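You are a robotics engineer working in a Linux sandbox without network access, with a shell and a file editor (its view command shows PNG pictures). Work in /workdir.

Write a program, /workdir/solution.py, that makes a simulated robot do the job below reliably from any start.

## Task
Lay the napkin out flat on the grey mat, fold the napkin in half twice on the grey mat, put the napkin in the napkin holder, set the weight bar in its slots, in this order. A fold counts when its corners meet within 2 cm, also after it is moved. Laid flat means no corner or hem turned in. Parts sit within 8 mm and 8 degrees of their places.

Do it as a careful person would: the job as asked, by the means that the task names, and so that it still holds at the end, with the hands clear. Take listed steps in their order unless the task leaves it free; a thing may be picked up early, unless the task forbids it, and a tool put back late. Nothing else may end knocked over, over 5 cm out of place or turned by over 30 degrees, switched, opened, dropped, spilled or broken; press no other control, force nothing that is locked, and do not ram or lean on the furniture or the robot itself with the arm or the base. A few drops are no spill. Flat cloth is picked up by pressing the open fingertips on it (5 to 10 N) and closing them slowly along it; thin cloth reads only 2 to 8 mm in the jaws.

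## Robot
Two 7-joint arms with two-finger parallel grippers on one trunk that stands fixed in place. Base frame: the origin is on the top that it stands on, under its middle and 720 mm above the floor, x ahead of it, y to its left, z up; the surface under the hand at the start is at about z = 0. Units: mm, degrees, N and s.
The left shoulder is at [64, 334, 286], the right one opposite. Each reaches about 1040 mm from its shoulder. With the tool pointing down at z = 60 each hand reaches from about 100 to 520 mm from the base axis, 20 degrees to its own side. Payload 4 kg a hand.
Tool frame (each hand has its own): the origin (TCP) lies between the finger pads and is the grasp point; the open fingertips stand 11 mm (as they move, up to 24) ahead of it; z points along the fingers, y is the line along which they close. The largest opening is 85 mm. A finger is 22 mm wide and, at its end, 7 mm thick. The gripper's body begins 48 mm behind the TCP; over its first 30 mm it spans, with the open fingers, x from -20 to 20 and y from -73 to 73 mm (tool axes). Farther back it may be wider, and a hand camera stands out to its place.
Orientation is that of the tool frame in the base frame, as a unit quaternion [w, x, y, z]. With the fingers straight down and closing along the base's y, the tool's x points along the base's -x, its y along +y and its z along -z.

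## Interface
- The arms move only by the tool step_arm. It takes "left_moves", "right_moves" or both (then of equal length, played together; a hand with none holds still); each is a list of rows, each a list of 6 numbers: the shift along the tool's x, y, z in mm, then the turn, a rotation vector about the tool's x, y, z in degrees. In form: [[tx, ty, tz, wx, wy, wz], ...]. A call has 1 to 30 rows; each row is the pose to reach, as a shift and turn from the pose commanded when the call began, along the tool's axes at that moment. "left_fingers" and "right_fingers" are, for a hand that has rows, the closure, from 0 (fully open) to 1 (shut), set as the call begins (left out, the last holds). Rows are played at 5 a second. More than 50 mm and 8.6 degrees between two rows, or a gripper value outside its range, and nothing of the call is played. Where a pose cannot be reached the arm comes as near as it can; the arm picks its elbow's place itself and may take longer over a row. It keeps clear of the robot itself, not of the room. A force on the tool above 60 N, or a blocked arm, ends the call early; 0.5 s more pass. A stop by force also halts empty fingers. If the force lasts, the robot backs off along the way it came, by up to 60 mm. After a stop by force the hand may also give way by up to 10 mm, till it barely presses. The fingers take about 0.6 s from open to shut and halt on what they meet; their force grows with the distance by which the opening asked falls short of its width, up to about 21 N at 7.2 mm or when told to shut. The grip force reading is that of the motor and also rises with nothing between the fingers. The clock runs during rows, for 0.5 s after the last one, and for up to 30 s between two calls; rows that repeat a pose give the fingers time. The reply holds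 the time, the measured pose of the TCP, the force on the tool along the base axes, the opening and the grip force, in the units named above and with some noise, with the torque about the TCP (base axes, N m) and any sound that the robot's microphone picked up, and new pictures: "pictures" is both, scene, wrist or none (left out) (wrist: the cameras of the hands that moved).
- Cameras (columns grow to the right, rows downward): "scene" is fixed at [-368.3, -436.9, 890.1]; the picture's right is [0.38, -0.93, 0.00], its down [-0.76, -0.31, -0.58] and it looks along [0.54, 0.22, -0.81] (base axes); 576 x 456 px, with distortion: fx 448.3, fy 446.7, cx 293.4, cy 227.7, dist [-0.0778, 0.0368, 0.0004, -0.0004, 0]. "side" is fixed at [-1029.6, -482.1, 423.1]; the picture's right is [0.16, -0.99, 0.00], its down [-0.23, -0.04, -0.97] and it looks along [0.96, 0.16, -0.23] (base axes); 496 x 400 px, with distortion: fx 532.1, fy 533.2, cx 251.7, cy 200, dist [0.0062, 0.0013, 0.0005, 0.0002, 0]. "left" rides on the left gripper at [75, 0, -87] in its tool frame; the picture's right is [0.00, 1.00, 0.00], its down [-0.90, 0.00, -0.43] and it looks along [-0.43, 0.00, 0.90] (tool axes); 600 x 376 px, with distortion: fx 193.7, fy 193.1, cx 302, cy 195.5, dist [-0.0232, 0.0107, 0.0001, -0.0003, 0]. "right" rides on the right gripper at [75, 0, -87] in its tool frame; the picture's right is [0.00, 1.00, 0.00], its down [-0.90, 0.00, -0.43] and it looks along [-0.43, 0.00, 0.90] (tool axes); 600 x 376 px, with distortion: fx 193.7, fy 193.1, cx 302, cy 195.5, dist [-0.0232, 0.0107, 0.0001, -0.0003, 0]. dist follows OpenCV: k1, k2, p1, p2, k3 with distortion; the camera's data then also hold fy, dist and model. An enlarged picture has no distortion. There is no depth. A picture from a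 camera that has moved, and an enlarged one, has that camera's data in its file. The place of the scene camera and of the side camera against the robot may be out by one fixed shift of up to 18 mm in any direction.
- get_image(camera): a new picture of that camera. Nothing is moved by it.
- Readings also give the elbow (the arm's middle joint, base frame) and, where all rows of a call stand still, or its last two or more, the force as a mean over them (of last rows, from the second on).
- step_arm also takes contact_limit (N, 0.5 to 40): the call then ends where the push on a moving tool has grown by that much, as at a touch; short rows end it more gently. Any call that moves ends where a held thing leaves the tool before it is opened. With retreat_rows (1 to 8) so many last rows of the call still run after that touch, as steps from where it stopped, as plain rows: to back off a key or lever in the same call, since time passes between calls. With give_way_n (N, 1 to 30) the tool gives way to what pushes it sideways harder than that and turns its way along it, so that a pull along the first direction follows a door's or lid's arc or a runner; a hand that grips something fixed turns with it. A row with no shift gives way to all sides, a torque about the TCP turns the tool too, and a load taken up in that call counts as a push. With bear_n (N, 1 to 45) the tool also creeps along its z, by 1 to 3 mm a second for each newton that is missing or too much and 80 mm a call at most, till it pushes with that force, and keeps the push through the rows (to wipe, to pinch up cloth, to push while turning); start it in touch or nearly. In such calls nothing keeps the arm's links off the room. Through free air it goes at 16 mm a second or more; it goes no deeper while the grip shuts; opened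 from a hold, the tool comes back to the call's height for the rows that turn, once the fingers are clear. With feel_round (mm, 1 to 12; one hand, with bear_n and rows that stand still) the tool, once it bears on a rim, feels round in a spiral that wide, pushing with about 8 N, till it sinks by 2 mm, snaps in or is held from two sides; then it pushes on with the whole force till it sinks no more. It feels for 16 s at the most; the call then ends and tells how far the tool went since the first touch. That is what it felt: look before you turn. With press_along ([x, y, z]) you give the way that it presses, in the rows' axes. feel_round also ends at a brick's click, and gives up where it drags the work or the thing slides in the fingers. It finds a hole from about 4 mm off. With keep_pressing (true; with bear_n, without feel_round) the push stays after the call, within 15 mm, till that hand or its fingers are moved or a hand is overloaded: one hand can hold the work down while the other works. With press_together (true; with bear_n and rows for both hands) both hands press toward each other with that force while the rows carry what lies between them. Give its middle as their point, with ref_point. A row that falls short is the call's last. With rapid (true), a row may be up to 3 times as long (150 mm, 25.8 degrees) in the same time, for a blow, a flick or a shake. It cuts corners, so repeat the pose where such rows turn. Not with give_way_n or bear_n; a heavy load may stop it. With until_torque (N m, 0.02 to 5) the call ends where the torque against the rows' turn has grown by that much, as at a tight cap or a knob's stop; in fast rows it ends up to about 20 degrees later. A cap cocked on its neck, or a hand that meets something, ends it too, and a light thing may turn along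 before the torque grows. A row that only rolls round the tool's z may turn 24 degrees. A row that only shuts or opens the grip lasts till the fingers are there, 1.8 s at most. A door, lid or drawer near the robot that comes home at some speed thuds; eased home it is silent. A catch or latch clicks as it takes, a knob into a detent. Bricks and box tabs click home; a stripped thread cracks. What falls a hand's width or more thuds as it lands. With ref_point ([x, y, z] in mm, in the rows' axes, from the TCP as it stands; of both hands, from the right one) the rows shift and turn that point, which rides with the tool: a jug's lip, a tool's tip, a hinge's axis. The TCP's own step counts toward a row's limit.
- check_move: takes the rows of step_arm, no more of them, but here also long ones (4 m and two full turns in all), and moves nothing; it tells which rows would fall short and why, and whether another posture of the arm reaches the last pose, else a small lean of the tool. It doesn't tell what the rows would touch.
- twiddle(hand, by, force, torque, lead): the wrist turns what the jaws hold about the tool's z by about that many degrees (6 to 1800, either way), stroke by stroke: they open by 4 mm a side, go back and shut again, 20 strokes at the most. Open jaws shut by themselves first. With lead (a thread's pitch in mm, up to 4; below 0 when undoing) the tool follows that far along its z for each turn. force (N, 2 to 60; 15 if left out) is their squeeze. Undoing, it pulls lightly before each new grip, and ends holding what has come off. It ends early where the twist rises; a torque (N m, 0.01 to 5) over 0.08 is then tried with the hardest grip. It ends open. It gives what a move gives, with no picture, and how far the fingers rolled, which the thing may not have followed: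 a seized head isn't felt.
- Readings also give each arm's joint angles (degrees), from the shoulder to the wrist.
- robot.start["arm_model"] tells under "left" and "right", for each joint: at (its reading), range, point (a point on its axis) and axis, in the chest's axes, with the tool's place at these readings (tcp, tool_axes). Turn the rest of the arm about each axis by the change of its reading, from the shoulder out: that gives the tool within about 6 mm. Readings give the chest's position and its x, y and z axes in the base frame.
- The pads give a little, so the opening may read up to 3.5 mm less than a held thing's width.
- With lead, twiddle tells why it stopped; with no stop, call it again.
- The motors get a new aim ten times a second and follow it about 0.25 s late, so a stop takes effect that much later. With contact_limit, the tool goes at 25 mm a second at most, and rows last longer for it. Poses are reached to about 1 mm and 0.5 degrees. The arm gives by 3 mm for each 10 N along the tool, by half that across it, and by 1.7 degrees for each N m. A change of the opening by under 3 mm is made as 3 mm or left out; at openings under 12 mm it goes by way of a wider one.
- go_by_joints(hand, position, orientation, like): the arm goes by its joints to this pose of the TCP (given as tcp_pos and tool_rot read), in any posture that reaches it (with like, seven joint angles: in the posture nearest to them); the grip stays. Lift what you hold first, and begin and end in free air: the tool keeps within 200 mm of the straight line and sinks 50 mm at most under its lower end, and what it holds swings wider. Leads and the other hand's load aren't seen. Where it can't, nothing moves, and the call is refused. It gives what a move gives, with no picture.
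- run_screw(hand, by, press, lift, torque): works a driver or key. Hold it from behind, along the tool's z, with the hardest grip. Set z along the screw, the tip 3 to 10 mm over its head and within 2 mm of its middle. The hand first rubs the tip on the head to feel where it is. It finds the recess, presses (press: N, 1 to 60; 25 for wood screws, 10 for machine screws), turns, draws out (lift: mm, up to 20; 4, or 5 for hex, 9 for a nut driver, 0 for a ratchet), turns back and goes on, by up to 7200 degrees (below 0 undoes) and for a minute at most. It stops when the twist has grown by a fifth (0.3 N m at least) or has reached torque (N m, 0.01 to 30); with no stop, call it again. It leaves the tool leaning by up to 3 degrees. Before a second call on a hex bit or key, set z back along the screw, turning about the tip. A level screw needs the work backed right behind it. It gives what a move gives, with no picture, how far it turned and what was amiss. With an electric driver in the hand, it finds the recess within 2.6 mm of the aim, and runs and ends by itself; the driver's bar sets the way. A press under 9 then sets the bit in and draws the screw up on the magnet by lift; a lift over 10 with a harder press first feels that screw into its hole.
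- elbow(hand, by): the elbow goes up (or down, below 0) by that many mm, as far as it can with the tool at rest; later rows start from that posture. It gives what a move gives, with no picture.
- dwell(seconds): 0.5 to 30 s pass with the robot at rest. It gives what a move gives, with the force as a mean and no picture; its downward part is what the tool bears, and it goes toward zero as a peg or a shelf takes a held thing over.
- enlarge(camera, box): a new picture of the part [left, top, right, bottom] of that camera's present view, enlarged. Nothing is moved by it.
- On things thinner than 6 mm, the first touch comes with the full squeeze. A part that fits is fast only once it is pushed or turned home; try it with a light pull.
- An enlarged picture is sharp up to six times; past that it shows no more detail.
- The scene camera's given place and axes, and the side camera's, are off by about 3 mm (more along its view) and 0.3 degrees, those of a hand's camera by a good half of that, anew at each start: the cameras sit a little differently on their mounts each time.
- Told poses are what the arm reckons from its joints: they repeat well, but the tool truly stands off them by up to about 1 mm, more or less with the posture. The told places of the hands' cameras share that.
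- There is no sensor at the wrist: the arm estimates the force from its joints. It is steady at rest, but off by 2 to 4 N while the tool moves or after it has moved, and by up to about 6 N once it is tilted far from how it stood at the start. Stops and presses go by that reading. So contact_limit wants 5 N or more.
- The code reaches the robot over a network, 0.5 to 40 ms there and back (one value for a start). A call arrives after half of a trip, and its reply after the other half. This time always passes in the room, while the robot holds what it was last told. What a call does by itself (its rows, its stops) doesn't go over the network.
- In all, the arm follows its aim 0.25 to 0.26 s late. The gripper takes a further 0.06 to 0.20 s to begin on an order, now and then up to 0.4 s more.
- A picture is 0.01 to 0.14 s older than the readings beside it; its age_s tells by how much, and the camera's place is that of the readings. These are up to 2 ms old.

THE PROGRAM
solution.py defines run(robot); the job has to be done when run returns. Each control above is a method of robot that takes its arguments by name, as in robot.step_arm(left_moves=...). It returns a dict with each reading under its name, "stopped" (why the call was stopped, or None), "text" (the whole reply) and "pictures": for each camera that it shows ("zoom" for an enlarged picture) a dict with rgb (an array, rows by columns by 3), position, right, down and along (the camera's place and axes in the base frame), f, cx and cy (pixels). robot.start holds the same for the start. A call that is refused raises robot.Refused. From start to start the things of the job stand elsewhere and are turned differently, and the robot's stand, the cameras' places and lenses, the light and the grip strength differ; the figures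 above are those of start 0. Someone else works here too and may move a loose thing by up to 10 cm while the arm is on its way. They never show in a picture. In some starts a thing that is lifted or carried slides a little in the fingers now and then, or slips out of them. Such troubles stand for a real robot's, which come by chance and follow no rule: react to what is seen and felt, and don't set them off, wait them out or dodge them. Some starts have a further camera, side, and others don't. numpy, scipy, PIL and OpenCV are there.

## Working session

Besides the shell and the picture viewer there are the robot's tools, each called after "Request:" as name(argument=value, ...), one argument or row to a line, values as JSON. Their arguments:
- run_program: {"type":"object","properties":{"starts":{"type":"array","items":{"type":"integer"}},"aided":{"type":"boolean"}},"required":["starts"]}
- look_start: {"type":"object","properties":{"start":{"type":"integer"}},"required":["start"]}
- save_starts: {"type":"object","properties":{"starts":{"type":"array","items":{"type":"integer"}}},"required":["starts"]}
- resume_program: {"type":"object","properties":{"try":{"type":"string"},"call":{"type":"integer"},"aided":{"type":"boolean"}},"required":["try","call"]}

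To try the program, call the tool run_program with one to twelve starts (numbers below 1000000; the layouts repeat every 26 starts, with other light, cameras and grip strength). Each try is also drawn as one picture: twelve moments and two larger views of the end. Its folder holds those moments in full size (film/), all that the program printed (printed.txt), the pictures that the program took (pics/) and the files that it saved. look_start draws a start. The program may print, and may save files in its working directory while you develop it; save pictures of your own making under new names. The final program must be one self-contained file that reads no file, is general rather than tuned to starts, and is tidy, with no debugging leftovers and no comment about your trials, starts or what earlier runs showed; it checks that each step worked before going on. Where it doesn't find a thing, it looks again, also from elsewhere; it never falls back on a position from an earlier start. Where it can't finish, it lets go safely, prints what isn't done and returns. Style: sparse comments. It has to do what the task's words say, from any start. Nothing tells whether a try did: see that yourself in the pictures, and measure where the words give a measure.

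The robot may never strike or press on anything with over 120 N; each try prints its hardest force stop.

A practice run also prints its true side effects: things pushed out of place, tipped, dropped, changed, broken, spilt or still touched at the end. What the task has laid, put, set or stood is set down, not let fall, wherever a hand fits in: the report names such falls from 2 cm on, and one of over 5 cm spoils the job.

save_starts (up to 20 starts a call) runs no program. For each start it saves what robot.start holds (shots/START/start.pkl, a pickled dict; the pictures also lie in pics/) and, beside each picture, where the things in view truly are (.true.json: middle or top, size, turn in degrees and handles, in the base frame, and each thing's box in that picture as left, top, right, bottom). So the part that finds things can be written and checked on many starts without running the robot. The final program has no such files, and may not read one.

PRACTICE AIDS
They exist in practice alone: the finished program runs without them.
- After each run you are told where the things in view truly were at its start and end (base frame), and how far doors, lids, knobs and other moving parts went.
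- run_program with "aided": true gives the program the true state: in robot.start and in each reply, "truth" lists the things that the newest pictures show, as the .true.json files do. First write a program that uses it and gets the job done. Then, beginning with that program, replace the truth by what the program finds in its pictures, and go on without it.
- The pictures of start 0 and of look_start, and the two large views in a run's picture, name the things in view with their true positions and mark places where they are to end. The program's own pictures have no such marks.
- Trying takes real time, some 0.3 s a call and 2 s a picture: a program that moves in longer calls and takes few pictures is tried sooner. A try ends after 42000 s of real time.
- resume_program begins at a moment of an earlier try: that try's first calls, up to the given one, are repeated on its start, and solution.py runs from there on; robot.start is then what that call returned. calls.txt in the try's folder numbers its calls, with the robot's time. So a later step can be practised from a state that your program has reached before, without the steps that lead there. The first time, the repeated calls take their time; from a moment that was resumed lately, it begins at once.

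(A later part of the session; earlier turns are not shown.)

```bash
cd /workdir && cat src/d_job.py
```

```text
def trailing(way, start, back):
    """Poses along a way for a hand that draws the napkin: it turns as the napkin does and leans ahead of it."""
    axle, last = start + AXLE * back, start
    for p in way:
        for q in np.linspace(last, p[:2], 20):
            back = unit(axle - q)
            axle = q + AXLE * back
        last = p[:2]
        lean = Rotation.from_rotvec(25 * at(-left_of(back), 0), degrees=True).as_matrix()
        yield p, lean @ reachable('right', last - 140 * back, heading(back) + 90)


class Job:
    def __init__(self, robot):
        self.robot = robot
        self.hands = Hands(robot)
        self.cloth = self.plan = self.mat = self.holder = self.bar = None
        self.stripes = {}
        self.folds = self.rounds = self.misses = self.seatings = 0
        self.parked = self.stowed = self.tidied = self.done = False
        self.from_far = self.drawn = self.creased = False

    # Looking

    def look(self, place, R=slanted(), **options):
        self.hands.move({'right': [camera_pose(place, R)]}, pictures='wrist', **options)
        return self.hands.now['pictures']['right']

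    def clear_hands(self):
        """Raises both hands and takes the right one aside, into a posture from which it turns either way."""
        hands = self.hands
        hands.move({hand: [(at(hands.tip(hand), max(hands.tip(hand)[2], 130)), hands.pose(hand)[1])] for hand in HANDS}, opening=OPENING)
        if np.linalg.norm(hands.tip('left') - hands.tip('right')) < 260:
            hands.shift({'right': (50, -200, 60)})
        hands.swing('right', ((420, -520, 250), tool(90)), [-28, 20, 0, 90, 0, 70, -70])

    def survey(self):
        """Looks down on the napkin."""
        hands = self.hands
        self.clear_hands()
        hands.swing('left', camera_pose((380, -60, 520), tool(90, 270, 12)), [40, 15, 0, 70, 0, 90, 50])
        picture = self.robot.enlarge(camera='left', box=[110, 0, 490, 238])['pictures']['zoom']
        if self.mat is None:
            self.mat = locate(picture, MAT, 0, (60, -330), (320, -30), range(-6, 7, 2))[1]
        self.plan = Plan(picture, (-40, -440), (720, 240), 2.0)
        self.cloth = Cloth(self.plan, largest(self.plan.cloth()))
        return self.cloth

    def find_holder(self):
        low, high = (-20, -760), (330, -420)
        for place in ((170, -570, 400), (120, -640, 450), (240, -520, 450)):
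            score, centre, yaw = locate(self.look(place, opening=0), HOLDER, RIM, low, high, range(-20, 21, 2))
            if score > 0.3:
                self.holder = locate(self.look(at(centre, 300)), HOLDER, RIM, centre - 12, centre + 12, [yaw])[1:]
                return
        raise Failed('the napkin holder was not found')

    # Laying flat

    def draw_out(self):
        """Drags the far side away from the robot, which brings the near hem within reach and straightens it."""
        cloth, ends = self.cloth, {}
        for hand, side in zip(HANDS, (1, -1)):
            end = cloth.outline[np.argmax(cloth.outline @ (0.6 * cloth.far + 0.8 * side * left_of(cloth.far)))]
            ends[hand] = cloth.inside(end, 20)
        half = min(np.linalg.norm(ends['left'] - ends['right']) + 40, SIDE - 50) / 2
        goals = {hand: ((620, -30 + side * half), tool(0)) for hand, side in zip(HANDS, (1, -1))}
        if ends['left'][1] - ends['right'][1] < 175:
            del ends['left'], goals['left']
        self.hands.drag({hand: (p, reachable(hand, p, 0, free=True)) for hand, p in ends.items()}, goals)

    def take_corners(self, edge, guesses):
        """At each corner one finger pins the cloth while the other pushes the hem up. Gives the hem's length."""
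        hands, corners = self.hands, dict(guesses)

        def aim(lacking, attempt):
            bite, inset, tilt = BITE + 1 + attempt, INSET + 1.5 * attempt, 2 + 0.4 * attempt
            goals, ahead = {}, 3 - bite / 2
            hands.hover(edge.goals({hand: corners[hand] for hand in lacking}, ahead), bite + 6)
            for hand in lacking:
                corners[hand], *hems = hands.corner(hand, corners[hand], edge.out + edge.sides[hand])
                across = min(hems, key=lambda hem: abs(hem @ edge.out))
                turn = np.clip(heading((-across @ edge.sides[hand], across @ edge.out)), -15, 15)
                turn *= np.sign(left_of(edge.out) @ edge.sides[hand])
                out = direction(heading(edge.out) + turn)
                goals[hand] = (corners[hand] + ahead * out + inset * direction(heading(-edge.sides[hand]) + turn),
                               tool(edge.yaws[hand] + turn, heading(-out), tilt))
            return goals, bite + 6
        hands.gather(HANDS, aim)
        span = np.linalg.norm(hands.tip('left') - hands.tip('right'))
        hands.carry({hand: [(hands.tip(hand) + at(-10 * edge.out, 40), tool(edge.yaws[hand]))] for hand in HANDS}, pace=20)
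        return span + 2 * INSET

    def outer_corner(self, hand, edge, guess, level=1.5):
        """The corner of all layers together."""
        plan, outward = self.hands.plan(hand, guess, level), unit(edge.out + edge.sides[hand])
        points = plan.xy[plan.cloth() & (np.linalg.norm(plan.xy - guess, axis=-1) < 60)]
        if len(points) < 200:
            raise Unclear('a corner of the napkin is not where it was expected')
        return points[points @ outward > (points @ outward).max() - 1.5].mean(0) + 2 * outward

    def pinch_fold(self, hand, guess, inward, yaw, level):
        """Takes a fold from above, one finger outside it."""
        hands, bite, opening = self.hands, 22, 31
        plan = hands.plan(hand, guess, level)
        grip = plan.edge(plan.cloth(), guess + 15 * inward, -inward) + (bite - opening / 2) * inward
        hands.move({hand: [(at(grip, 35), tool(yaw))]}, opening=opening)
        hands.pinch({hand: (grip, tool(yaw, heading(inward), 3))}, opening)
        hands.check_grip([hand])
        return grip

    def take_short_hem(self, edge):
        """Gets both ends of the strip's right hem between the pads. The hands raise it for one another."""
        hands, onward, far = self.hands, -edge.out, edge.sides['right']
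        _, crease, corner, _ = self.cloth.square
        yaw = heading(onward)
        R = tool(yaw + 90, yaw, 47)

        def ramp(p, z, opening):
            return at(p, z + 6) + opening / 2 * R[:, 1] * np.sign(R[2, 1]), R
        hands.move({'left': [((330, -100, 120), tool(90))], 'right': [((420, -400, 150), tool(135))]}, opening=70)
        hands.move({'left': [(at(crease + 70 * onward + 6 * far, HOVER), tool(yaw))],
                    'right': [ramp(crease + 75 * far - 70 * onward, 30, 64)]}, pictures='wrist', opening=64)
        grip = self.pinch_fold('left', crease + 50 * onward, far, yaw, 5.0)
        closer = min(5 * self.misses, 10)
        start = grip + (30 - closer) * far + ((crease - grip) @ onward + DEPTH) * onward
        hands.carry({'left': [(at(grip, 30), tool(yaw)), (at(grip + 3 * far, 50 + closer), tool(yaw, yaw + 180, 18))]}, pace=15)
        hands.move({'right': [ramp(start - 52 * onward, 3, 64)]}, pace=25)
        hands.move({'right': [ramp(start - 7 * onward, 3, 64)]}, pace=15)
        middle = start + (27 + closer) * far
        hands.move({'right': [ramp(middle, 2, 44)], 'left': [(at(grip, 28), tool(yaw, yaw + 180, 10))]},
                   opening={'left': 0, 'right': 44}, pace=15)
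        hands.move({'right': [ramp(middle, 3, 24)], 'left': [(at(grip - 4 * far, 12), tool(yaw))]}, opening={'left': 0, 'right': 24})
        hands.move({'right': [ramp(middle, 3, 0)]}, opening=0)
        hands.stay(['left'], 1, opening=40)
        if hands.width('right') < DOUBLE and self.misses < 2:
            self.misses += 1
            hands.move({'right': [ramp(middle, 3, 14), ramp(middle - 60 * onward, 3, 14)]}, opening=14, pace=12)
            raise Failed('the right hand holds only one layer')
        hands.check_grip(['right'])

        post = middle - 49 * far + 32 * onward
        upright = tool(yaw - 90, yaw - 90, 8)
        hands.move({'left': [(at(grip, 70), tool(yaw)), (at(post + 40 * onward - 18 * far, 125), upright)]}, opening=64)
        hands.carry({'right': [(at(middle + 35 * onward, 60), tool(yaw + 90, yaw + 108, 22))]}, pace=20)
        hands.move({'left': [(at(post + 14 * onward - 28 * far, 92), upright), (at(post, 73), upright)]}, pace=25)
        self.note('around')
        hands.stay(['left'], 1, opening=0)
        hands.check_grip(['left'])
        self.note('taken')
        hands.carry({'left': [(at(post - 30 * onward - 10 * far, 18), tool(yaw - 90, yaw, 12))], 'right': [ramp(middle, 6, 0)]}, pace=15)
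        hands.move({'right': [ramp(middle, 3, 14)]}, opening=14, pictures='wrist')
        end = edge.place('right', self.outer_corner('right', edge, corner, 3.0), -DEPTH, GRIP - 5)
        hands.move({'right': [ramp(end, 2, 14)]}, pace=12)
        hands.move({'right': [ramp(end, 3, 0)]}, opening=0)
        self.note('held')
        hands.check_grip(HANDS)
        if hands.width('right') < hands.width('left') - 0.25:
            raise Failed('the right hand holds only one layer')

    def note(self, tag):
        pass

    def pinch_side(self, far):
        """Takes the uppermost layer at both ends of a side, whatever its shape. Gives the hands' yaws."""
        hands, yaws = self.hands, {'left': 270, 'right': 90}
        ends = self.cloth.ends(far)

        def aim(lacking, attempt):
            places = {hand: self.cloth.inside(ends[hand], 26 + 5 * attempt) for hand in lacking}
            goals = {hand: (p, reachable(hand, p, yaws[hand])) for hand, p in places.items()}
            hands.hover(goals, 40 + 5 * attempt)
            return goals, 40 + 5 * attempt
        hands.move({'left': [((450, 120, 200), tool(180))]})
        hands.gather(HANDS, aim)
        return yaws

    def shake_out(self):
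        """Hangs the napkin by one side and lays it down again. What hung lowest are true corners, to be taken next."""
        hands, cloth, far = self.hands, self.cloth, self.from_far
        yaws, span = dict.fromkeys(HANDS, 90), SIDE + 2 - 2 * INSET
        self.from_far, self.creased = not far, self.creased or far
        if not far and cloth.lengths[0] > 250 and abs(cloth.far[1]) < 0.4:
            out = -unit(left_of(cloth.square[1] - cloth.square[0]))
            with suppress(Unclear):
                self.take_corners(Edge(out, -left_of(out), dict.fromkeys(HANDS, heading(-out) + 90)), dict(zip(HANDS, cloth.square[:2])))
        if not any(map(hands.holds, HANDS)):
            yaws = self.pinch_side(far)
        turn, origin = (0, np.array([0, -45])) if far else (ASKEW, np.array([17, -94]))
        edge = Edge(direction(turn), direction(turn + 90), {hand: yaw + turn for hand, yaw in yaws.items()})

        def route(span, *stations):
            hem = {hand: origin + side * (span / 2 + INSET) for hand, side in edge.sides.items()}
            return edge.route(hem, *stations)
        start = (hands.tip('left')[0] + hands.tip('right')[0]) / 2
        held = np.clip(np.linalg.norm(hands.tip('left') - hands.tip('right')), 120, span)
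        hands.carry(route(held, (max(start - 60, 330), 190, 0), (270, 400, 15)) if far else
                    route(held, (min(start + 80, 560), 170, 0), (570, 400, -15)), pace=35)
        span = hands.stretch(span)
        hands.carry(route(span, (285, 330, 12), (350, 305, 0), (475, 160, -10), (590, 55, -18), (645, 39, -18)) if far else
                    route(span, (555, 330, -12), (490, 305, 0), (365, 160, 15), (240, 50, 27), (182, 39, 27)), pace=30)
        hands.stay(HANDS, 1, opening=50)
        hands.shift({hand: (-30 if far else 30, 0, 60) for hand in HANDS})

    def lay_flat(self):
        """Hanging undoes what is turned over; drawing to and fro unrolls what is turned under."""
        cloth = self.cloth
        self.rounds += self.from_far
        if self.from_far and cloth.measures(SIDE, SIDE, 70, 0.8) and abs(cloth.far[1]) < 0.3 and self.rounds % 3:
            self.from_far = False
            self.slide_home()
        elif min(p[0] for p in cloth.ends(self.from_far).values()) < (290 if self.from_far else 230) and not self.drawn:
            self.drawn = True
            self.draw_out()
        else:
            self.drawn = False
            self.shake_out()

    def slide_home(self):
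        """Draws the open napkin onto the mat, as near to the robot's feet as it fits."""
        cloth = self.cloth
        far = direction(ASKEW - 1)
        near_right = (FOOT + 3) * far + (BASES['right'] @ left_of(far) + FOOT + 1) * left_of(far)
        targets = {'left': near_right + SIDE * left_of(far), 'right': near_right}
        tools = {'left': tool(0, 180, 25), 'right': tool(0, 222, 34)}
        starts, ends = {}, {}
        for hand, corner, side in (('left', 0, -1), ('right', 1, 1)):
            starts[hand] = cloth.square[corner] + 40 * cloth.far + 32 * side * left_of(cloth.far), tools[hand]
            ends[hand] = targets[hand] + 40 * far + 32 * side * left_of(far), tools[hand]
        self.hands.drag(starts, ends, pace=15)

    # Folding

    def skew(self):
        """Stretches one diagonal, so that the first fold falls with its upper layer a little to the left."""
        hands, corners = self.hands, self.cloth.square
        excess = np.linalg.norm(corners[0] - corners[2]) - np.linalg.norm(corners[1] - corners[3])
        way = unit(corners[3] - corners[1])
        post, start = corners[1] + 22 * way, corners[3] - 22 * way
        pin = post, reachable('right', post, 0, free=True)
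        hands.drag({'left': (start, tool(45)), 'right': pin},
                   {'left': (start + np.clip(20 + 0.64 * excess, 0, 30) * way, tool(45)), 'right': pin}, pace=4)

    def first_fold(self):
        """Hangs the napkin by its far corners, lays the near half down turned over and the far half on top of it."""
        hands, cloth = self.hands, self.cloth
        self.from_far = True
        for hand, corner, inward in (('left', 3, -left_of(cloth.far)), ('right', 2, left_of(cloth.far))):
            hem = self.plan.edge(self.plan.cloth(), cloth.square[corner] + 30 * (inward - cloth.far), -inward)
            self.stripes[hand] = self.plan.first_stripe(hem, inward)
        span = self.take_corners(Edge(cloth.far, left_of(cloth.far), dict.fromkeys(HANDS, heading(cloth.far) + 90)),
                                 {'left': cloth.square[3], 'right': cloth.square[2]})
        half = np.clip(span + 3, SIDE, SIDE + 5) / 2
        edge = Edge(direction(0), direction(90), dict.fromkeys(HANDS, 90))
        hem = np.array([self.mat[0] + MAT.half[0] - 17, -111])
        corners = {hand: hem + side * half for hand, side in edge.sides.items()}
        hands.carry(edge.route(corners, (-8, 170, 0), (-8, 300, 0), (27, 372, 0)), pace=35)
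        hands.carry(edge.route(corners, (2, 337, 0), (-58, 312, 0), (-148, 232, 12), (-238, 140, 24)), pace=28)
        hands.carry(edge.route(corners, (-178, 150, 12), (-118, 110, 0)), pace=28, pictures='wrist')
< truncated lines 260-287 >
...ise Failed('the corners of the first fold do not meet')

    def second_fold(self):
        """Turns the right half of the strip over onto the left half, keeping it taut so that the fold forms in the middle."""
        hands = self.hands
        near_left, near_right, far_right, far_left = self.cloth.square
        onward = unit(far_left + near_left - far_right - near_right)
        yaw = heading(onward)
        yaws = {'left': yaw - 90, 'right': yaw + 90}
        self.take_short_hem(Edge(-onward, left_of(onward), yaws))
        edge, reach = Edge(onward, left_of(onward), yaws), SIDE / 2 - HELD
        apart = -(hands.tip('left') - hands.tip('right'))[:2] @ edge.sides['right']

        def route(hinge, *stations):
            """A station is the angle through which the half has turned, and how far the left and the right hand lean."""
            hinges = {'left': hinge + apart * edge.sides['left'], 'right': hinge}
            return {hand: [(at(hinges[hand] - reach * direction(angle)[0] * onward, reach * direction(angle)[1]), tool(yaws[hand], yaw + 180, leans[i]))
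                           for angle, *leans in stations] for i, hand in enumerate(HANDS)}
        hinge = hands.tip('right')[:2] + reach * onward
        hands.carry(route(hinge, (15, -12, -40), (35, -10, -25), (60, 0, -10), (85, 0, 0)), pace=28)
        hands.raise_elbows()
        hands.carry(route(hinge, (100, 5, 5)), pace=28, pictures='wrist')
        self.note('over')
        corner = self.outer_corner('right', edge, far_left - 12 * onward)
        hinge = edge.place('right', corner, -SIDE / 2 - 8, GRIP + 5)
        landing = route(hinge, (130, 10, 20), (150, 10, 25), (165, 10, 30), (176, 10, 30))
        landing['left'][-1] = route(hinge, (171, 10, 30))['left'][0]
        hands.carry(landing, pace=22)
        self.note('placed')
        hands.shift({'left': (0, 0, 0), 'right': (0, 0, 7)}, opening={'left': 56, 'right': 24})
        hands.move({'right': [(at(edge.place('right', corner, ahead, GRIP + 5), z), tool(yaw + 90, yaw + 180, lean))
                              for ahead, z, lean in ((4, 17, 20), (9, 80, 0))]}, pace=15)
        hands.move({'right': [((470, -200, 170), tool(135))]})
        self.folds = 2
        self.note('released')

    # Putting away

    def drift(self):
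        """The angle by which the trailing napkin lies off the line behind the hand."""
        tip, R = self.hands.pose('right')
        back = -unit(R[:2, 1])
        plan = self.hands.plan('right', tip[:2] + 140 * back, 6.0, 150)
        offsets = plan.xy[largest(plan.cloth())] - tip[:2]
        band = offsets[np.abs(offsets @ back - 140) < 15] @ left_of(back)
        if len(band) < 100 or abs(np.ptp(band) - SIDE / 2) > 35:
            return 0.0
        return heading((140, np.percentile(band, (2, 98)).mean()))

    def put_away(self):
        """Takes the napkin by the middle of its last fold and trails it round to the holder and over its rim."""
        hands, cloth, bite, opening = self.hands, self.cloth, 39, 51
        self.find_holder()
        centre, yaw = self.holder
        inward = left_of(cloth.far)
        hands.move({'right': [((380, -400, 200), tool(90))]})
        hands.hover({'right': (cloth.centre - 80 * inward, tool(heading(inward) + 90))}, opening, 110)
        plan = Plan(hands.now['pictures']['right'], cloth.centre - 170, cloth.centre + 170, 10.0, 1.0)
        grip = plan.edge(largest(plan.cloth()), cloth.centre, -inward, 10) + (bite - opening / 2) * inward
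        hands.pinch({'right': (grip, tool(heading(inward) + 90, heading(inward), 10))}, opening)
        hands.check_grip(['right'])

        def stations(course, *places):
            return [at(centre - 78 * direction(yaw) + 2 * direction(yaw + 90) + x * direction(course) + y * direction(course + 90), z) for x, y, z in places]
        way = [at(grip - 8 * inward, 22), at(grip - 45 * inward, 32), *stations(yaw, (355, 300, 32), (375, 200, 32), (375, -70, 32))]
        hands.carry({'right': list(trailing(way, grip, inward))}, pace=30, pictures='wrist')
        swing = [(375 - AXLE * direction(angle)[0], -AXLE * direction(angle)[1], 32) for angle in (90, 67, 45, 22, 0)]
        rest = stations(yaw - np.clip(self.drift(), -7, 7), *swing, (215, 0, 80), (135, 0, 85), (95, 0, 45), (0, 0, 27))
        hands.carry({'right': list(trailing(way + rest, grip, inward))[len(way):]}, pace=30)
        hands.stay(['right'], 1, opening=38)
        self.stowed = True
        hands.rise(['right'], 110)
        hands.shift({'right': (60, -100, 40)})

    def napkin_in_holder(self):
        centre, yaw = self.holder
        self.plan = Plan(self.look(at(centre + [115, -20], 300), opening=0), centre - 170, centre + 170, 8.0, 1.0)
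        offsets = (self.plan.xy - centre) @ np.array([direction(yaw), direction(yaw + 90)]).T
        return Cloth(self.plan, self.plan.pile() & (np.abs(offsets) < 113).all(-1))

    def tidy(self):
        """Evens the napkin's corners again where carrying has drawn the top layer back."""
        cloth = self.napkin_in_holder()
        corner, far, inward = cloth.square[2], cloth.far, left_of(cloth.far)
        force, gap = 4.5, np.inf
        for attempt in range(6):
            upper = self.upper_corner(self.plan, corner - 15 * far + 3 * inward, inward, -far, 'right')
            short, narrow = (0, 0) if upper is None else np.maximum(((corner - upper) @ far, (upper - corner) @ inward), 0)
            before, gap = gap, np.hypot(short, narrow)
            if gap < 14.5 or attempt == 5:
                break
            force += gap > before - 2
            start = upper - 45 * far + 12 * inward
            end = start + np.clip(short - 2, 0, 28) * far - max(narrow - 5, 0) * inward
            R = reachable('right', start, heading(far) + 90)
            self.hands.drag({'right': (start, R)}, {'right': (end, R)}, 5, force, 8.0)
            cloth = self.napkin_in_holder()
        if gap > 24 or not cloth.measures(SIDE / 2, SIDE / 2, 45, 0.75):
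            self.fetch()
            raise Failed('the napkin has come undone in the holder')
        self.tidied = True

    def fetch(self):
        """Draws the napkin out of the holder again."""
        hands, grip = self.hands, self.holder[0] + [55, 0]
        goal = {'right': (grip, reachable('right', grip, 90))}
        hands.hover(goal, 51)
        hands.pinch(goal, 51, 8.0)
        hands.carry({'right': [(at(grip, 120), goal['right'][1]), (at(grip + [280, 0], 140), tool(90))]}, pace=25)
        self.stowed, self.folds = False, 0

    # The weight bar

    def find_bar(self):
        """Its middle, its heading and the height of its foot: on the table, or else on the holder."""
        for place in ((430, -470, 400), (480, -330, 420), (330, -560, 450)):
            score, centre, along = locate(self.look(place, slanted(90), opening=0), BAR, 10, (170, -770), (715, -250), range(0, 180, 3))
            if self.stowed and (score < 0.5 or np.abs(centre - self.holder[0]).max() < 110):
                found = self.bar_on_holder(centre if score > 0.5 else self.holder[0])
                if found is not None:
                    return *found, RIM
            elif score > 0.5:
                return centre, along, 0.0
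        raise Unclear('the weight bar was not found')

    def bar_on_holder(self, near):
        """The place of its knob and the bar's heading, or None."""
        centre, yaw = self.holder
        picture = self.look(at(near + [45, 0], 300), opening=0)
        score, knob, _ = locate(picture, KNOB, RIM + 32, np.maximum(near - 85, centre - 112), np.minimum(near + 85, centre + 112), [0])
        if score < 0.25:
            return None
        return knob, locate(picture, BAR, RIM + 10, knob - 20, knob + 20, yaw + np.arange(45, 136, 3))[2]

    def sight_bar(self, centre, yaw, height, reach):
        """Where the hand's newest picture shows the bar near a place, and the hand's yaw that goes with it."""
        score, centre, along = locate(self.hands.now['pictures']['right'], BAR, height + 10, centre - reach, centre + reach, yaw + np.arange(76, 105, 2))
        if score < 0.4:
            raise Unclear('the weight bar is not where it was expected')
        return centre, along - 90

    def take_bar(self, centre, along, level):
        """Grips the knob, closing along the bar. Gives the bar's place, the hand's yaw and the height of the bar's foot."""
        hands = self.hands
        yaw = wrap(along - 90, 110 if centre[0] > 500 else -25 if centre[0] > 400 else -90)
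        if level == 0:
            hands.move({'right': [on_knob(centre + 20 * direction(yaw), yaw, 65)]}, opening=50, pictures='wrist')
            centre, yaw = self.sight_bar(centre, yaw, 0, 40)
        hands.move({'right': [on_knob(centre, yaw, 2 * level + 30)]}, opening=50)
        if not hands.move({'right': [on_knob(centre, yaw, 0)]}, pace=8, contact_limit=7.0):
            hands.shift({'right': (0, 0, 4)})
        hands.stay(['right'], 1, opening=0, pictures='wrist')
        self.check_bar()
        return centre, yaw, level

    def check_bar(self):
        if not 17 < self.hands.width('right') < 28:
            raise Failed('the weight bar is not in the fingers')

    def carry_bar(self, *stations, pace=28):
        self.hands.carry({'right': [on_knob(*station) for station in stations]}, pace=pace)
        self.check_bar()

    def lower_bar(self, place, yaw, height):
        """Goes down till the bar meets something; gives the height reached."""
        self.hands.move({'right': [on_knob(place, yaw, height)]}, pace=5, contact_limit=7.0)
        return self.hands.tip('right')[2] - on_knob(place, yaw, 0)[0][2]

    def release_bar(self, place, yaw):
        self.check_bar()
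        self.hands.stay(['right'], 1, opening=50)
        self.hands.move({'right': [on_knob(place, yaw, 110)]})

    def shift_bar(self, centre, yaw, level, place, aim):
        """Carries the gripped bar low over the table and lays it down; it is turned where there is room."""
        height, turning = POSTS + 16 if level else 18, np.array([470.0, place[1]])
        turn = [(turning, (yaw + aim) / 2, 18), (turning, aim, 18)] if abs(yaw - aim) > 45 else []
        over = [(centre + [170, 0], yaw, height)] if level else []
        self.carry_bar((centre, yaw, height), *over, *turn, (place, aim, 18))
        self.lower_bar(place, aim, -4)
        self.release_bar(place, aim)

    def park_bar(self):
        """Moves the bar to where neither the leaning hand nor the trailing napkin meets it."""
        centre, along, level = self.find_bar()
        if centre[0] - BAR.size * abs(direction(along)[0]) < PARK[0] - 50:
            self.shift_bar(*self.take_bar(centre, along, level), PARK, 180)
        self.parked = True

    def set_bar(self):
        """The bar is laid before the holder and gripped afresh there, for it may turn in the fingers on a long way."""
        self.clear_hands()
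        self.find_holder()
        slots, aim = self.holder
        across, stage = direction(aim), slots + 200 * direction(aim) - 25 * direction(aim + 90)
        centre, yaw, level = self.take_bar(*self.find_bar())
        if level or np.linalg.norm(centre - stage) > 40 or abs(yaw - aim) > 20:
            return self.shift_bar(centre, yaw, level, stage, aim)
        seen, seen_yaw = self.sight_bar(centre, yaw, 0, 8)
        slots, aim = slots + np.clip(centre - seen, (-8, -3), (8, 3)), aim + yaw - seen_yaw
        self.carry_bar((centre, yaw, 18), (slots + 160 * across, aim, RIM + 18), (slots + 70 * across, aim, POSTS + 16), (slots, aim, POSTS + 16))
        for aside in (0, 3, -3):
            place = slots + aside * left_of(across)
            self.carry_bar((place, aim, POSTS + 12))
            if self.lower_bar(place, aim, RIM - 6) < RIM + 5:
                self.release_bar(place, aim)
                return self.check_seat()
            self.hands.rise(['right'], on_knob(place, aim, POSTS + 12)[0][2])
        self.shift_bar(slots, aim, RIM, stage, aim)

    def check_seat(self):
        """The knob has to stand over the middle; a bar that does not show well is seated again, twice at most."""
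        centre, yaw = self.holder
        found = self.bar_on_holder(centre)
        shown = locate(self.hands.now['pictures']['right'], BAR, RIM + 10, centre - 4, centre + 4, yaw + np.arange(88, 93))[0] > 0.38
        self.seatings += 1
        if found is None or np.linalg.norm(found[0] - centre) > 8 or not (shown or self.seatings > 2):
            raise Failed('the weight bar is not in its slots')
        self.done = True

    # The order of things

    def spread(self, hand):
        """Lays out at length what hangs from one hand."""
        hands = self.hands
        other, side = ('right', 1) if hand == 'left' else ('left', -1)
        hands.stay([other], 1, opening=40)
        hands.move({other: [((450, -90 - 300 * side, 300), hands.pose(other)[1])]})
        R = hands.pose(hand)[1]
        hands.move({hand: [((340, -60 + 60 * side, max(hands.tip(hand)[2], 140)), R), ((470, -40 + 90 * side, 130), R), ((620, -30 + 140 * side, 45), R)]}, pace=30)
        self.from_far = True

    def let_go(self):
        """Sets down what is still held and takes the hands up."""
        hands = self.hands
        holding = [hand for hand in HANDS if hands.holds(hand)]
        if len(holding) == 1 and self.folds == 0 and hands.tip(holding[0])[2] > 90 and hands.width(holding[0]) < 10:
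            self.spread(holding[0])
        if holding:
            hands.rise(holding, 30, contact_limit=8.0)
            hands.stay(holding, 1, opening=50)
        self.clear_hands()

    def next_step(self):
        if self.stowed:
            return self.set_bar() if self.tidied else self.tidy()
        cloth = self.survey()
        if not self.parked:
            self.park_bar()
        elif self.folds == 2 and cloth.packet():
            self.put_away()
        elif self.folds == 1 and cloth.strip():
            self.second_fold()
        elif not cloth.flat():
            self.folds = 0
            self.lay_flat()
        elif cloth.centre[0] > 280:
            self.skew()
            self.survey()
            self.slide_home()
        else:
            self.first_fold()

    def undone(self):
        steps = (('lay the napkin flat and fold it', self.folds > 0), ('fold it again', self.folds > 1),
                 ('put it in the holder', self.tidied), ('set the weight bar in its slots', self.done))
        return [step for step, done in steps if not done]


def run(robot):
    job, troubles = Job(robot), Counter()
    for _ in range(70):
        try:
            job.next_step()
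        except (Failed, robot.Refused) as trouble:
            troubles[str(trouble)] += 1
            with suppress(Failed, robot.Refused):
                job.let_go()
        if job.done:
            return
        if max(troubles.values(), default=0) > 12:
            break
    print('Not done:', '; '.join(job.undone()))
    print('Troubles:', '; '.join(troubles))
```

```bash
cd /workdir && sed -n 258,290p src/d_job.py; cat w/e18.py; cat w/par.txt; cat w/dev.py
```

```text
        hands.carry(edge.route(corners, (2, 337, 0), (-58, 312, 0), (-148, 232, 12), (-238, 140, 24)), pace=28)
        hands.carry(edge.route(corners, (-178, 150, 12), (-118, 110, 0)), pace=28, pictures='wrist')
        unfolding = {'left': -35, 'right': -25} if self.creased else {'left': -41, 'right': -28}
        for station, options in (((-78, 62, 0), {'pictures': 'wrist'}), ((unfolding, 39, 0), {})):
            for hand in HANDS:
                with suppress(Failed):
                    corners[hand] = hands.corner(hand, corners[hand], edge.out + edge.sides[hand], 5.0)[0]
            middle = (corners['left'][1] + corners['right'][1]) / 2 + STAGGER
            aims = {hand: np.array([p[0], middle]) + half * edge.sides[hand] for hand, p in corners.items()}
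            hands.carry(edge.route(aims, station), pace=22, **options)
        hands.stay(HANDS, 1, opening=50)
        hands.move({hand: [(at(p, 50), R)] for hand, (p, R) in edge.goals(aims, -22, 10).items()})
        hands.stay(HANDS, 1, opening=0)
        hands.press(edge.goals(aims, -22, 10), 0, 6.0, 2.0)
        hands.rise(HANDS)
        hands.hover(edge.goals(corners, -15, {'left': -5, 'right': 65}), OPENING, 110)
        self.check_first_fold(edge, corners)
        self.folds = 1

    def upper_corner(self, plan, corner, along, across, side):
        """Where the top layer's corner is, by the stripes; None where they do not tell."""
        return self.stripes.get(side) and plan.top_corner(corner, along, across, self.stripes[side])

    def check_first_fold(self, edge, corners):
        for hand, corner in corners.items():
            upper = self.upper_corner(self.hands.plan(hand, corner, 3.0), corner, -edge.out, -edge.sides[hand], hand)
            if upper is not None:
                ahead, aside = upper - corner
                if np.hypot(ahead, aside) > 21 or aside < -8 or (hand == 'right' and ahead < 2):
                    raise Failed('the corners of the first fold do not meet')

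    def second_fold(self):
        """Turns the right half of the strip over onto the left half, keeping it taut so that the fold forms in the middle."""

def run(robot):
    job = Job(robot); job.folds = 2; job.parked = True; hands = job.hands; hands.shut = dict.fromkeys(HANDS, True)
    V = variant()
    def show(tag, pic=False):
        hands.stay(HANDS, pictures='wrist'); t = nap(hands.now)
        c = np.array(t['own_corners'], float); print(tag, str((c[1:3] - c[0]).astype(int).tolist()).replace(' ', ''), t['top_z'], end='; ')
        if pic:
            save(tag + 'r', hands.now['pictures']['right']['rgb'][60:330, 120:480]); save(tag + 'l', hands.now['pictures']['left']['rgb'][60:330, 120:480])
            snap(job, tag + 's', 'scene', (330, 10, 20), 130)
    G = dict(globals(), V=V, job=job, hands=hands, show=show)
    exec(open('/workdir/w/par.txt').read(), G)
tip, R = hands.pose('right'); onward = unit(-R[:2, 2]); yaw = heading(onward); base = tip[:2] + 41 * onward
lt, lR = hands.pose('left')
lo, s0, s1, lz = [(24, 0, 45, 24), (24, 8, 45, 17), (40, 15, 45, 24)][V % 3]
show('held')
hands.shift({'left': at(s0 * onward, 0), 'right': (0, 0, 7)}, opening={'left': lo, 'right': 24}); show('open', 1)
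hands.move({'right': [(at(base + 4 * onward, 17), tool(yaw + 90, yaw + 180, 20))], 'left': [(at(lt[:2] + s1 * onward, lz), lR)]}, pace=15); show('swept', 1)
hands.move({'right': [(at(base + 9 * onward, 80), tool(yaw + 90))], 'left': [(at(lt[:2] + (s1 + 5) * onward, 80), lR)]}, pace=15); show('up', 1)
hands.move({'right': [((470, -200, 170), tool(135))]})
c = job.survey(); print(c.lengths.round(), c.packet())


import sys, time, pickle
T0 = time.time(); LOG = open('log.txt', 'w'); NPIC = [0]
def log(*a): print(*a, file=LOG, flush=True)
def nap(r):
    for t in r.get('truth') or []:
        if t['name'] == 'napkin': return dict(t, own_corners=[t['own_corners'][i] for i in ORDER])
ORDER = [0, 1, 2, 3]
def brief(r, tag=''):
    s = '%-16s t%.1f r%.0f ' % (tag, r['time'], time.time() - T0)
    for h in HANDS:
        w, x, y, z = r[h + '_tool_rot']; R = Rotation.from_quat([x, y, z, w]).as_matrix()
        s += '%s%s F%s w%.1f ' % (h[0], np.round(np.array(r[h + '_tcp_pos']) + 24 * R[:, 2]).astype(int).tolist(), np.round(r[h + '_wrist_force']).astype(int).tolist(), r[h + '_grip_width'])
    s = s.replace(', ', ',')
    if ELB: s += 'E%s%s ' % tuple(str(np.round(r[h + '_elbow']).astype(int).tolist()).replace(' ', '') for h in HANDS)
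    t = nap(r)
    if t: s += '| %s %s %s' % (str(np.array(t['own_corners']).astype(int).tolist()).replace(' ', ''), t['lies_open'], t['top_z'])
    if r.get('stopped'): s += ' STOP ' + r['stopped'][14:110]
    log(s)
_step = Arms.step
def step(self, rows, opening=None, **o):
    f = sys._getframe(1)
    while f.f_code.co_name in ('move', 'stay', 'shift', 'step', 'glide', 'carry'): f = f.f_back
    try: ok = _step(self, rows, opening, **o)
    finally: brief(self.now, '%s:%d' % (f.f_code.co_name[:11], len(next(iter(rows.values())))))
    if 'short' in self.now['text'] and not self.now['stopped']: log('    TEXT', [l for l in self.now['text'].split('\n') if 'short' in l][0][:200])
    if opening in (24, 32, 40) and f.f_code.co_name == 'pinch': JAM[0] += 1
    if f.f_code.co_name == 'pinch' and PT: log('    TEXT', self.now['text'].replace('\n', ' | ')[:PT])
    return ok
JAM = [0]; NSTEP = [0]
PT = 0; ELB = False
Arms.step = step
def save(name, rgb):
    NPIC[0] += 1
    cv2.imwrite('s%02d_%s.png' % (NPIC[0], name), np.ascontiguousarray(np.clip(rgb, 0, 255).astype(np.uint8)[..., ::-1]))
def draw(P, c=None, marks=()):
    im = np.clip(P.rgb, 0, 255).astype(np.uint8).copy()
    px = lambda p: tuple(int(round(v)) for v in ((np.array(p[:2]) - P.low) / P.cell)[::-1])
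    if c is not None:
        for p in c.outline: im[px(p)[::-1]] = (0, 255, 0)
        for i, p in enumerate(c.corners): cv2.circle(im, px(p), 3 + i, (0, 0, 255), 1)
    for p in marks: cv2.drawMarker(im, px(p), (255, 255, 0), 0, 8)
    return im[::-1, ::-1]
_survey = Job.survey
def survey(self, *a, **k):
    c = _survey(self, *a, **k)
    if c is not None:
        log('   SEEN area %.3f' % (c.area / SIDE ** 2), 'flat' if c.flat() else 'no', 'dep %.1f' % min(c.depth(p) for p in c.square), 'corners', c.corners.round().astype(int).tolist(), 'len', c.lengths.round().tolist(), 'sides', c.sides.round().tolist(), 'square', c.square.round().astype(int).tolist())
    verdict(self)
    save('survey', draw(self.plan, c))
    return c
Job.survey = survey
_CAMS = {}
def snap(job, name, cam, P=None, half=None):
    r = job.robot
    if P is None: return save(name, r.get_image(camera=cam)['pictures'][cam]['rgb'])
    if cam in HANDS or cam not in _CAMS:
        try: _CAMS[cam] = r.get_image(camera=cam)['pictures'][cam]
        except Exception: return
    c = _CAMS[cam]
    u, v = project(c, np.array(P, float)); s = half * c['f'] / np.linalg.norm(np.array(P) - c['position'])
    H, W = c['rgb'].shape[:2]; k = H / W
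    save(name, r.enlarge(camera=cam, box=[int(max(0, u - s)), int(max(0, v - s * k)), int(min(W, u + s)), int(min(H, v + s * k))])['pictures']['zoom']['rgb'])
_corner = Plan.corner
def corner(self, mask, guess, outward, *a, **k):
    r = _corner(self, mask, guess, outward, *a, **k)
    log('   CORNER', np.round(guess), None if r is None else (r[0].round(1).tolist(), round(heading(r[1])), round(heading(r[2]))))
    im = draw(self, None, [] if r is None else [r[0]]).copy(); e = (mask & ~(cv2.erode(mask.astype(np.uint8), disc(1)) > 0))[::-1, ::-1]; im[e] = (0, 255, 0)
    c = (np.array(im.shape[:2]) - (np.array(guess) - self.low) / self.cell).astype(int); h = int(90 / self.cell)
    save('corner', im[max(0, c[0] - h):c[0] + h, max(0, c[1] - h):c[1] + h])
    return r
Plan.corner = corner
_locate = locate
def locate(picture, shape, z, low, high, yaws):
    r = _locate(picture, shape, z, low, high, yaws)
    name = [k for k in ('MAT', 'HOLDER', 'BAR', 'KNOB') if globals()[k] is shape][0]
    log('   LOCATE %s z%.0f score %.2f %s %.2f' % (name, z, r[0], r[1].round(1), r[2]))
    return r
PICS_LOCATE = False
_nih = Job.napkin_in_holder
def nih(self):
    c = _nih(self); t = nap(self.hands.now)
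    log('   TRAY middle', c.centre.round(1), 'turn %.1f' % heading(c.far), 'len', c.lengths.round().tolist(), 'sides', c.sides.round().tolist(), 'area %.3f' % (c.area / SIDE ** 2), 'truth', t and t['centre'])
    verdict(self); save('tray', draw(self.plan, c)); return c
Job.napkin_in_holder = nih
def variant():
    n = int(open('/workdir/w/variant.txt').read()); open('/workdir/w/variant.txt', 'w').write(str(n + 1)); log('VARIANT', n); return n
def tips(job, name, hand='right'):
    save(name, job.robot.enlarge(camera=hand, box=[252, 190, 352, 253])['pictures']['zoom']['rgb'])
_fs = Plan.first_stripe
def fs_(self, p, way):
    r = _fs(self, p, way); log('   STRIPE from', np.round(p), r and round(r, 1)); return r
Plan.first_stripe = fs_
_edge = Plan.edge
def edge_(self, mask, p, way, half=6.0):
    r = _edge(self, mask, p, way, half); log('   EDGE', np.round(p), round(heading(way)), r.round(1)); return r
Plan.edge = edge_
def C(h): return np.array(nap(h.now)['own_corners'])[:, :2].astype(float)

def verdict(job):
    t = nap(job.hands.now)
    if not t: return
    c = np.array(t['own_corners'], float); d = lambda i, j: np.linalg.norm(c[i] - c[j])
    log('   TRUE folds', job.folds, 'open', t['lies_open'], 'top', t['top_z'], 'mid', t['centre'], 'd03 %.0f d12 %.0f' % (d(0, 3), d(1, 2)), 'spread %.1f' % max(d(i, j) for i, j in combinations(range(4), 2)), str(c.astype(int).tolist()).replace(' ', ''))
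_lg = Job.let_go
def lg_(self):
    log('   LETGO', sys.exc_info()[1]); snap(self, 'letgo', 'scene'); return _lg(self)
Job.let_go = lg_
def shear(h):
    c = C(h); d = lambda i, j: np.linalg.norm(c[i] - c[j])
    log('   SHEAR %.1f' % ((d(0, 2) - d(1, 3)) / 2 ** .5), 'sides', [round(d(i, (i + 1) % 4)) for i in range(4)])

def zoom(job, hand, P, half):
    c = job.hands.now['pictures'][hand]
    uv = project(c, [at(np.array(P[:2]) + [i * half, j * half], 2) for i in (1, -1) for j in (1, -1)])
    lo, hi = np.clip(uv.min(0), 0, [600, 376]).astype(int), np.clip(uv.max(0), 0, [600, 376]).astype(int)
    return job.robot.enlarge(camera=hand, box=[*map(int, lo), *map(int, hi)])['pictures']['zoom']
def check_hems(self, edge, corners):
    self.hands.hover(edge.goals(corners, -15, {'left': 5, 'right': 50}), OPENING, 110)
    for h in HANDS:
        p = corners[h] - 15 * edge.out - 35 * edge.sides[h]
        save(h, draw(Plan(zoom(self, h, p, 60), p - 55, p + 55, 2.5, 0.35)))
    log('   HEMS', {h: corners[h].round(1).tolist() for h in HANDS}, C(self.hands).tolist())
_skew = Job.skew
def skew_(self):
    shear(self.hands); _skew(self); shear(self.hands)
Job.skew = skew_
def rel(h, tag=''):
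    t = nap(h.now); c = np.array(t['own_corners'], float)
    log('   REL', tag, c[0].astype(int).tolist(), str((c[1:] - c[0]).astype(int).tolist()).replace(' ', ''), 'top', t['top_z'], 'spread %.1f' % max(np.linalg.norm(c[i] - c[j]) for i, j in combinations(range(4), 2)), 'mid', t['centre'])

_swing = Arms.swing
def swing_(self, hand, pose, like):
    try: _swing(self, hand, pose, like)
    finally: log('swing', hand, self.now[hand + '_joint angles'], self.now['time'])
Arms.swing = swing_
_srv = Job.survey
def verdict(job, _v=verdict):
    if not nap(job.hands.now) and job.robot.start.get('truth'): job.hands.stay(['left'], pictures='wrist')
    _v(job)

def note(self, tag):
    h = self.hands; h.stay(HANDS, pictures='wrist'); t = nap(h.now)
    if t:
        c = np.array(t['own_corners'], float); f = lambda v: str(np.round(v).astype(int).tolist()).replace(' ', '')
        log('  S %-8s' % tag, 'c1-tip', f(c[1] - h.tip('right')), 'c2-c1', f(c[2] - c[1]), 'c1-c0', f(c[1] - c[0]), 'c3-c0', f(c[3] - c[0]), 'c1-left', f(c[1] - h.tip('left')), 'w', h.width('left'), h.width('right'))
    save('tips', self.robot.enlarge(camera='right', box=[152, 120, 452, 308])['pictures']['zoom']['rgb'] if tag not in ('over', 'placed') else h.now['pictures']['right']['rgb'][40:340, 60:540])
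Job.note = note

_ff = Job.first_fold
def ff_(self):
    self.hands.stay(['left'], pictures='wrist') if self.robot.start.get('truth') and not nap(self.hands.now) else 0
    if nap(self.hands.now):
        c = C(self.hands); ORDER[:] = [ORDER[np.argmin(np.linalg.norm(c - p, axis=1))] for p in self.cloth.square]
        log('   ORDER', ORDER); shear(self.hands)
    _ff(self)
Job.first_fold = ff_
def check_hems(self, edge, corners): pass
def note(self, tag):
    if tag not in NOTES or not self.robot.start.get('truth'): return
    h = self.hands; h.stay(HANDS, pictures='wrist'); t = nap(h.now)
    if t:
        c = np.array(t['own_corners'], float); f = lambda v: str(np.round(v).astype(int).tolist()).replace(' ', '')
        log('  S %-8s' % tag, 'c1-tip', f(c[1] - h.tip('right')), 'c2-c1', f(c[2] - c[1]), 'c1-c0', f(c[1] - c[0]), 'c3-c0', f(c[3] - c[0]), 'w', h.width('left'), h.width('right'), 'c0', f(c[0]))
    for hand in NOTE_HANDS: save(tag + hand[0], h.now['pictures'][hand]['rgb'][70:340, 120:480])
    if tag in ZOOM: save(tag + 'z', self.robot.enlarge(camera='left', box=[222, 160, 382, 280])['pictures']['zoom']['rgb'])
ZOOM = ()
NOTE_HANDS = ('left',)
NOTES = ('held', 'around')
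Job.note = note

_oc = Job.outer_corner
def oc_(self, hand, edge, guess, level=1.5):
    r = _oc(self, hand, edge, guess, level); P = self.hands.plan(hand, guess, level); t = nap(self.hands.now)
    c = [p for p in t['own_corners'] if np.linalg.norm(np.array(p[:2]) - r) < 50] if t else []
    log('  S corner seen', r.round(1), 'true', str(np.array(c).astype(int).tolist()).replace(' ', ''))
    m = P.cloth(); im = draw(P, None, [r]).copy(); im[(m & ~(cv2.erode(m.astype(np.uint8), disc(1)) > 0))[::-1, ::-1]] = (0, 255, 0)
    im[~P.clear[::-1, ::-1]] //= 2
    for p in c: cv2.circle(im, tuple(int(v) for v in (np.array(im.shape[:2]) - 1 - (np.array(p[:2]) - P.low) / P.cell)[::-1]), 2, (0, 0, 255), -1)
    save('oc', im[50:-50, 50:-50])
    return r
Job.outer_corner = oc_

_uc = Job.upper_corner
def uc_(self, plan, corner, along, across, side):
    r = _uc(self, plan, corner, along, across, side); t = nap(self.hands.now)
    i = 1 if self.folds == 2 else (3 if side == 'left' else 2)
    c = np.array(t['own_corners'][i][:2]) if t else np.zeros(2)
    log('  U f%d %s' % (self.folds + self.stowed, side[0]), 'est-guess', None if r is None else (r - corner).round().astype(int).tolist(), 'err', None if r is None else (r - c).round().astype(int).tolist(), 'stripe', self.stripes.get(side))
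    im = draw(plan, None, [] if r is None else [r]).copy(); px = lambda p: (np.array(im.shape[:2]) - 1 - (np.array(p[:2]) - plan.low) / plan.cell).astype(int)
    cv2.circle(im, tuple(int(v) for v in px(c)[::-1]), 2, (0, 0, 255), -1)
    k = px(corner + 22 * (along + across)); h = int(55 / plan.cell)
    save('up', im[max(0, k[0] - h):k[0] + h, max(0, k[1] - h):k[1] + h])
    return r
Job.upper_corner = uc_
_sb = Job.set_bar
def sb_(self):
    _sb(self); self.hands.stay(['right'], pictures='wrist')
    for t in self.hands.now.get('truth') or []:
        if t['name'] == 'weight bar': log('  X BAR', self.done, str(t['centre']).replace(' ', ''), t['yaw'], t['tilt'])
        if t['name'] == 'napkin holder' and 'centre' in t: log('  X hold', str((np.array(t['centre'][:2]) - self.holder[0]).round(1).tolist()).replace(' ', ''))
Job.set_bar = sb_

_so = Job.shake_out
def so_(self):
    log('  X', 'far' if self.from_far else 'near'); _so(self)
Job.shake_out = so_
_do = Job.draw_out
def do_(self):
    log('  X draw'); _do(self)
Job.draw_out = do_
_note = Job.note
def note(self, tag):
    if tag != 'trail': return _note(self, tag)
    t = nap(self.hands.now); P = self.hands.plan('right', self.hands.tip('right')[:2] + [80, 0], 5.0, 130); m = largest(P.cloth())
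    log('  X trail', t and str((np.array(t['centre'][:2]) - self.holder[0]).round().astype(int).tolist()).replace(' ', '')); save('trail', draw(P))
Job.note = note

_pinch = Hands.pinch
def pinch(self, goals, opening, level=0.0):
    self.press(goals, opening, level=level); pre = {h: (np.degrees(np.arcsin(self.pose(h)[1][2, 1])), np.degrees(np.arcsin(goals[h][1][2, 1])), self.force(h)[2]) for h in goals}
    self.stay(goals, 1, bear_n=8.0, opening=0)
    for h in goals: log('  P', sys._getframe(2).f_code.co_name, sys._getframe(3).f_code.co_name, h, '%.2f %.2f %.1f' % pre[h], self.width(h))
    if any(self.width(h) < FIRM for h in goals): log('  X weak', ''.join(h[0] for h in goals if self.width(h) < FIRM))
    self.settle(goals)
Hands.pinch = pinch

_drift = Job.drift
def drift_(self):
    r = _drift(self); tip, R = self.hands.pose('right'); back = -unit(R[:2, 1]); t = nap(self.hands.now)
    o = np.array(t['centre'][:2]) - tip[:2] if t else back
    log('  X drift %.1f/%.1f' % (r, heading((o @ back, o @ left_of(back)))))
    P = self.hands.plan('right', tip[:2] + 100 * back, 6.0, 150); m = largest(P.cloth()); im = draw(P).copy()
    im[(m & ~(cv2.erode(m.astype(np.uint8), disc(1)) > 0))[::-1, ::-1]] = (0, 255, 0); save('drift', im)
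    return r
Job.drift = drift_
```

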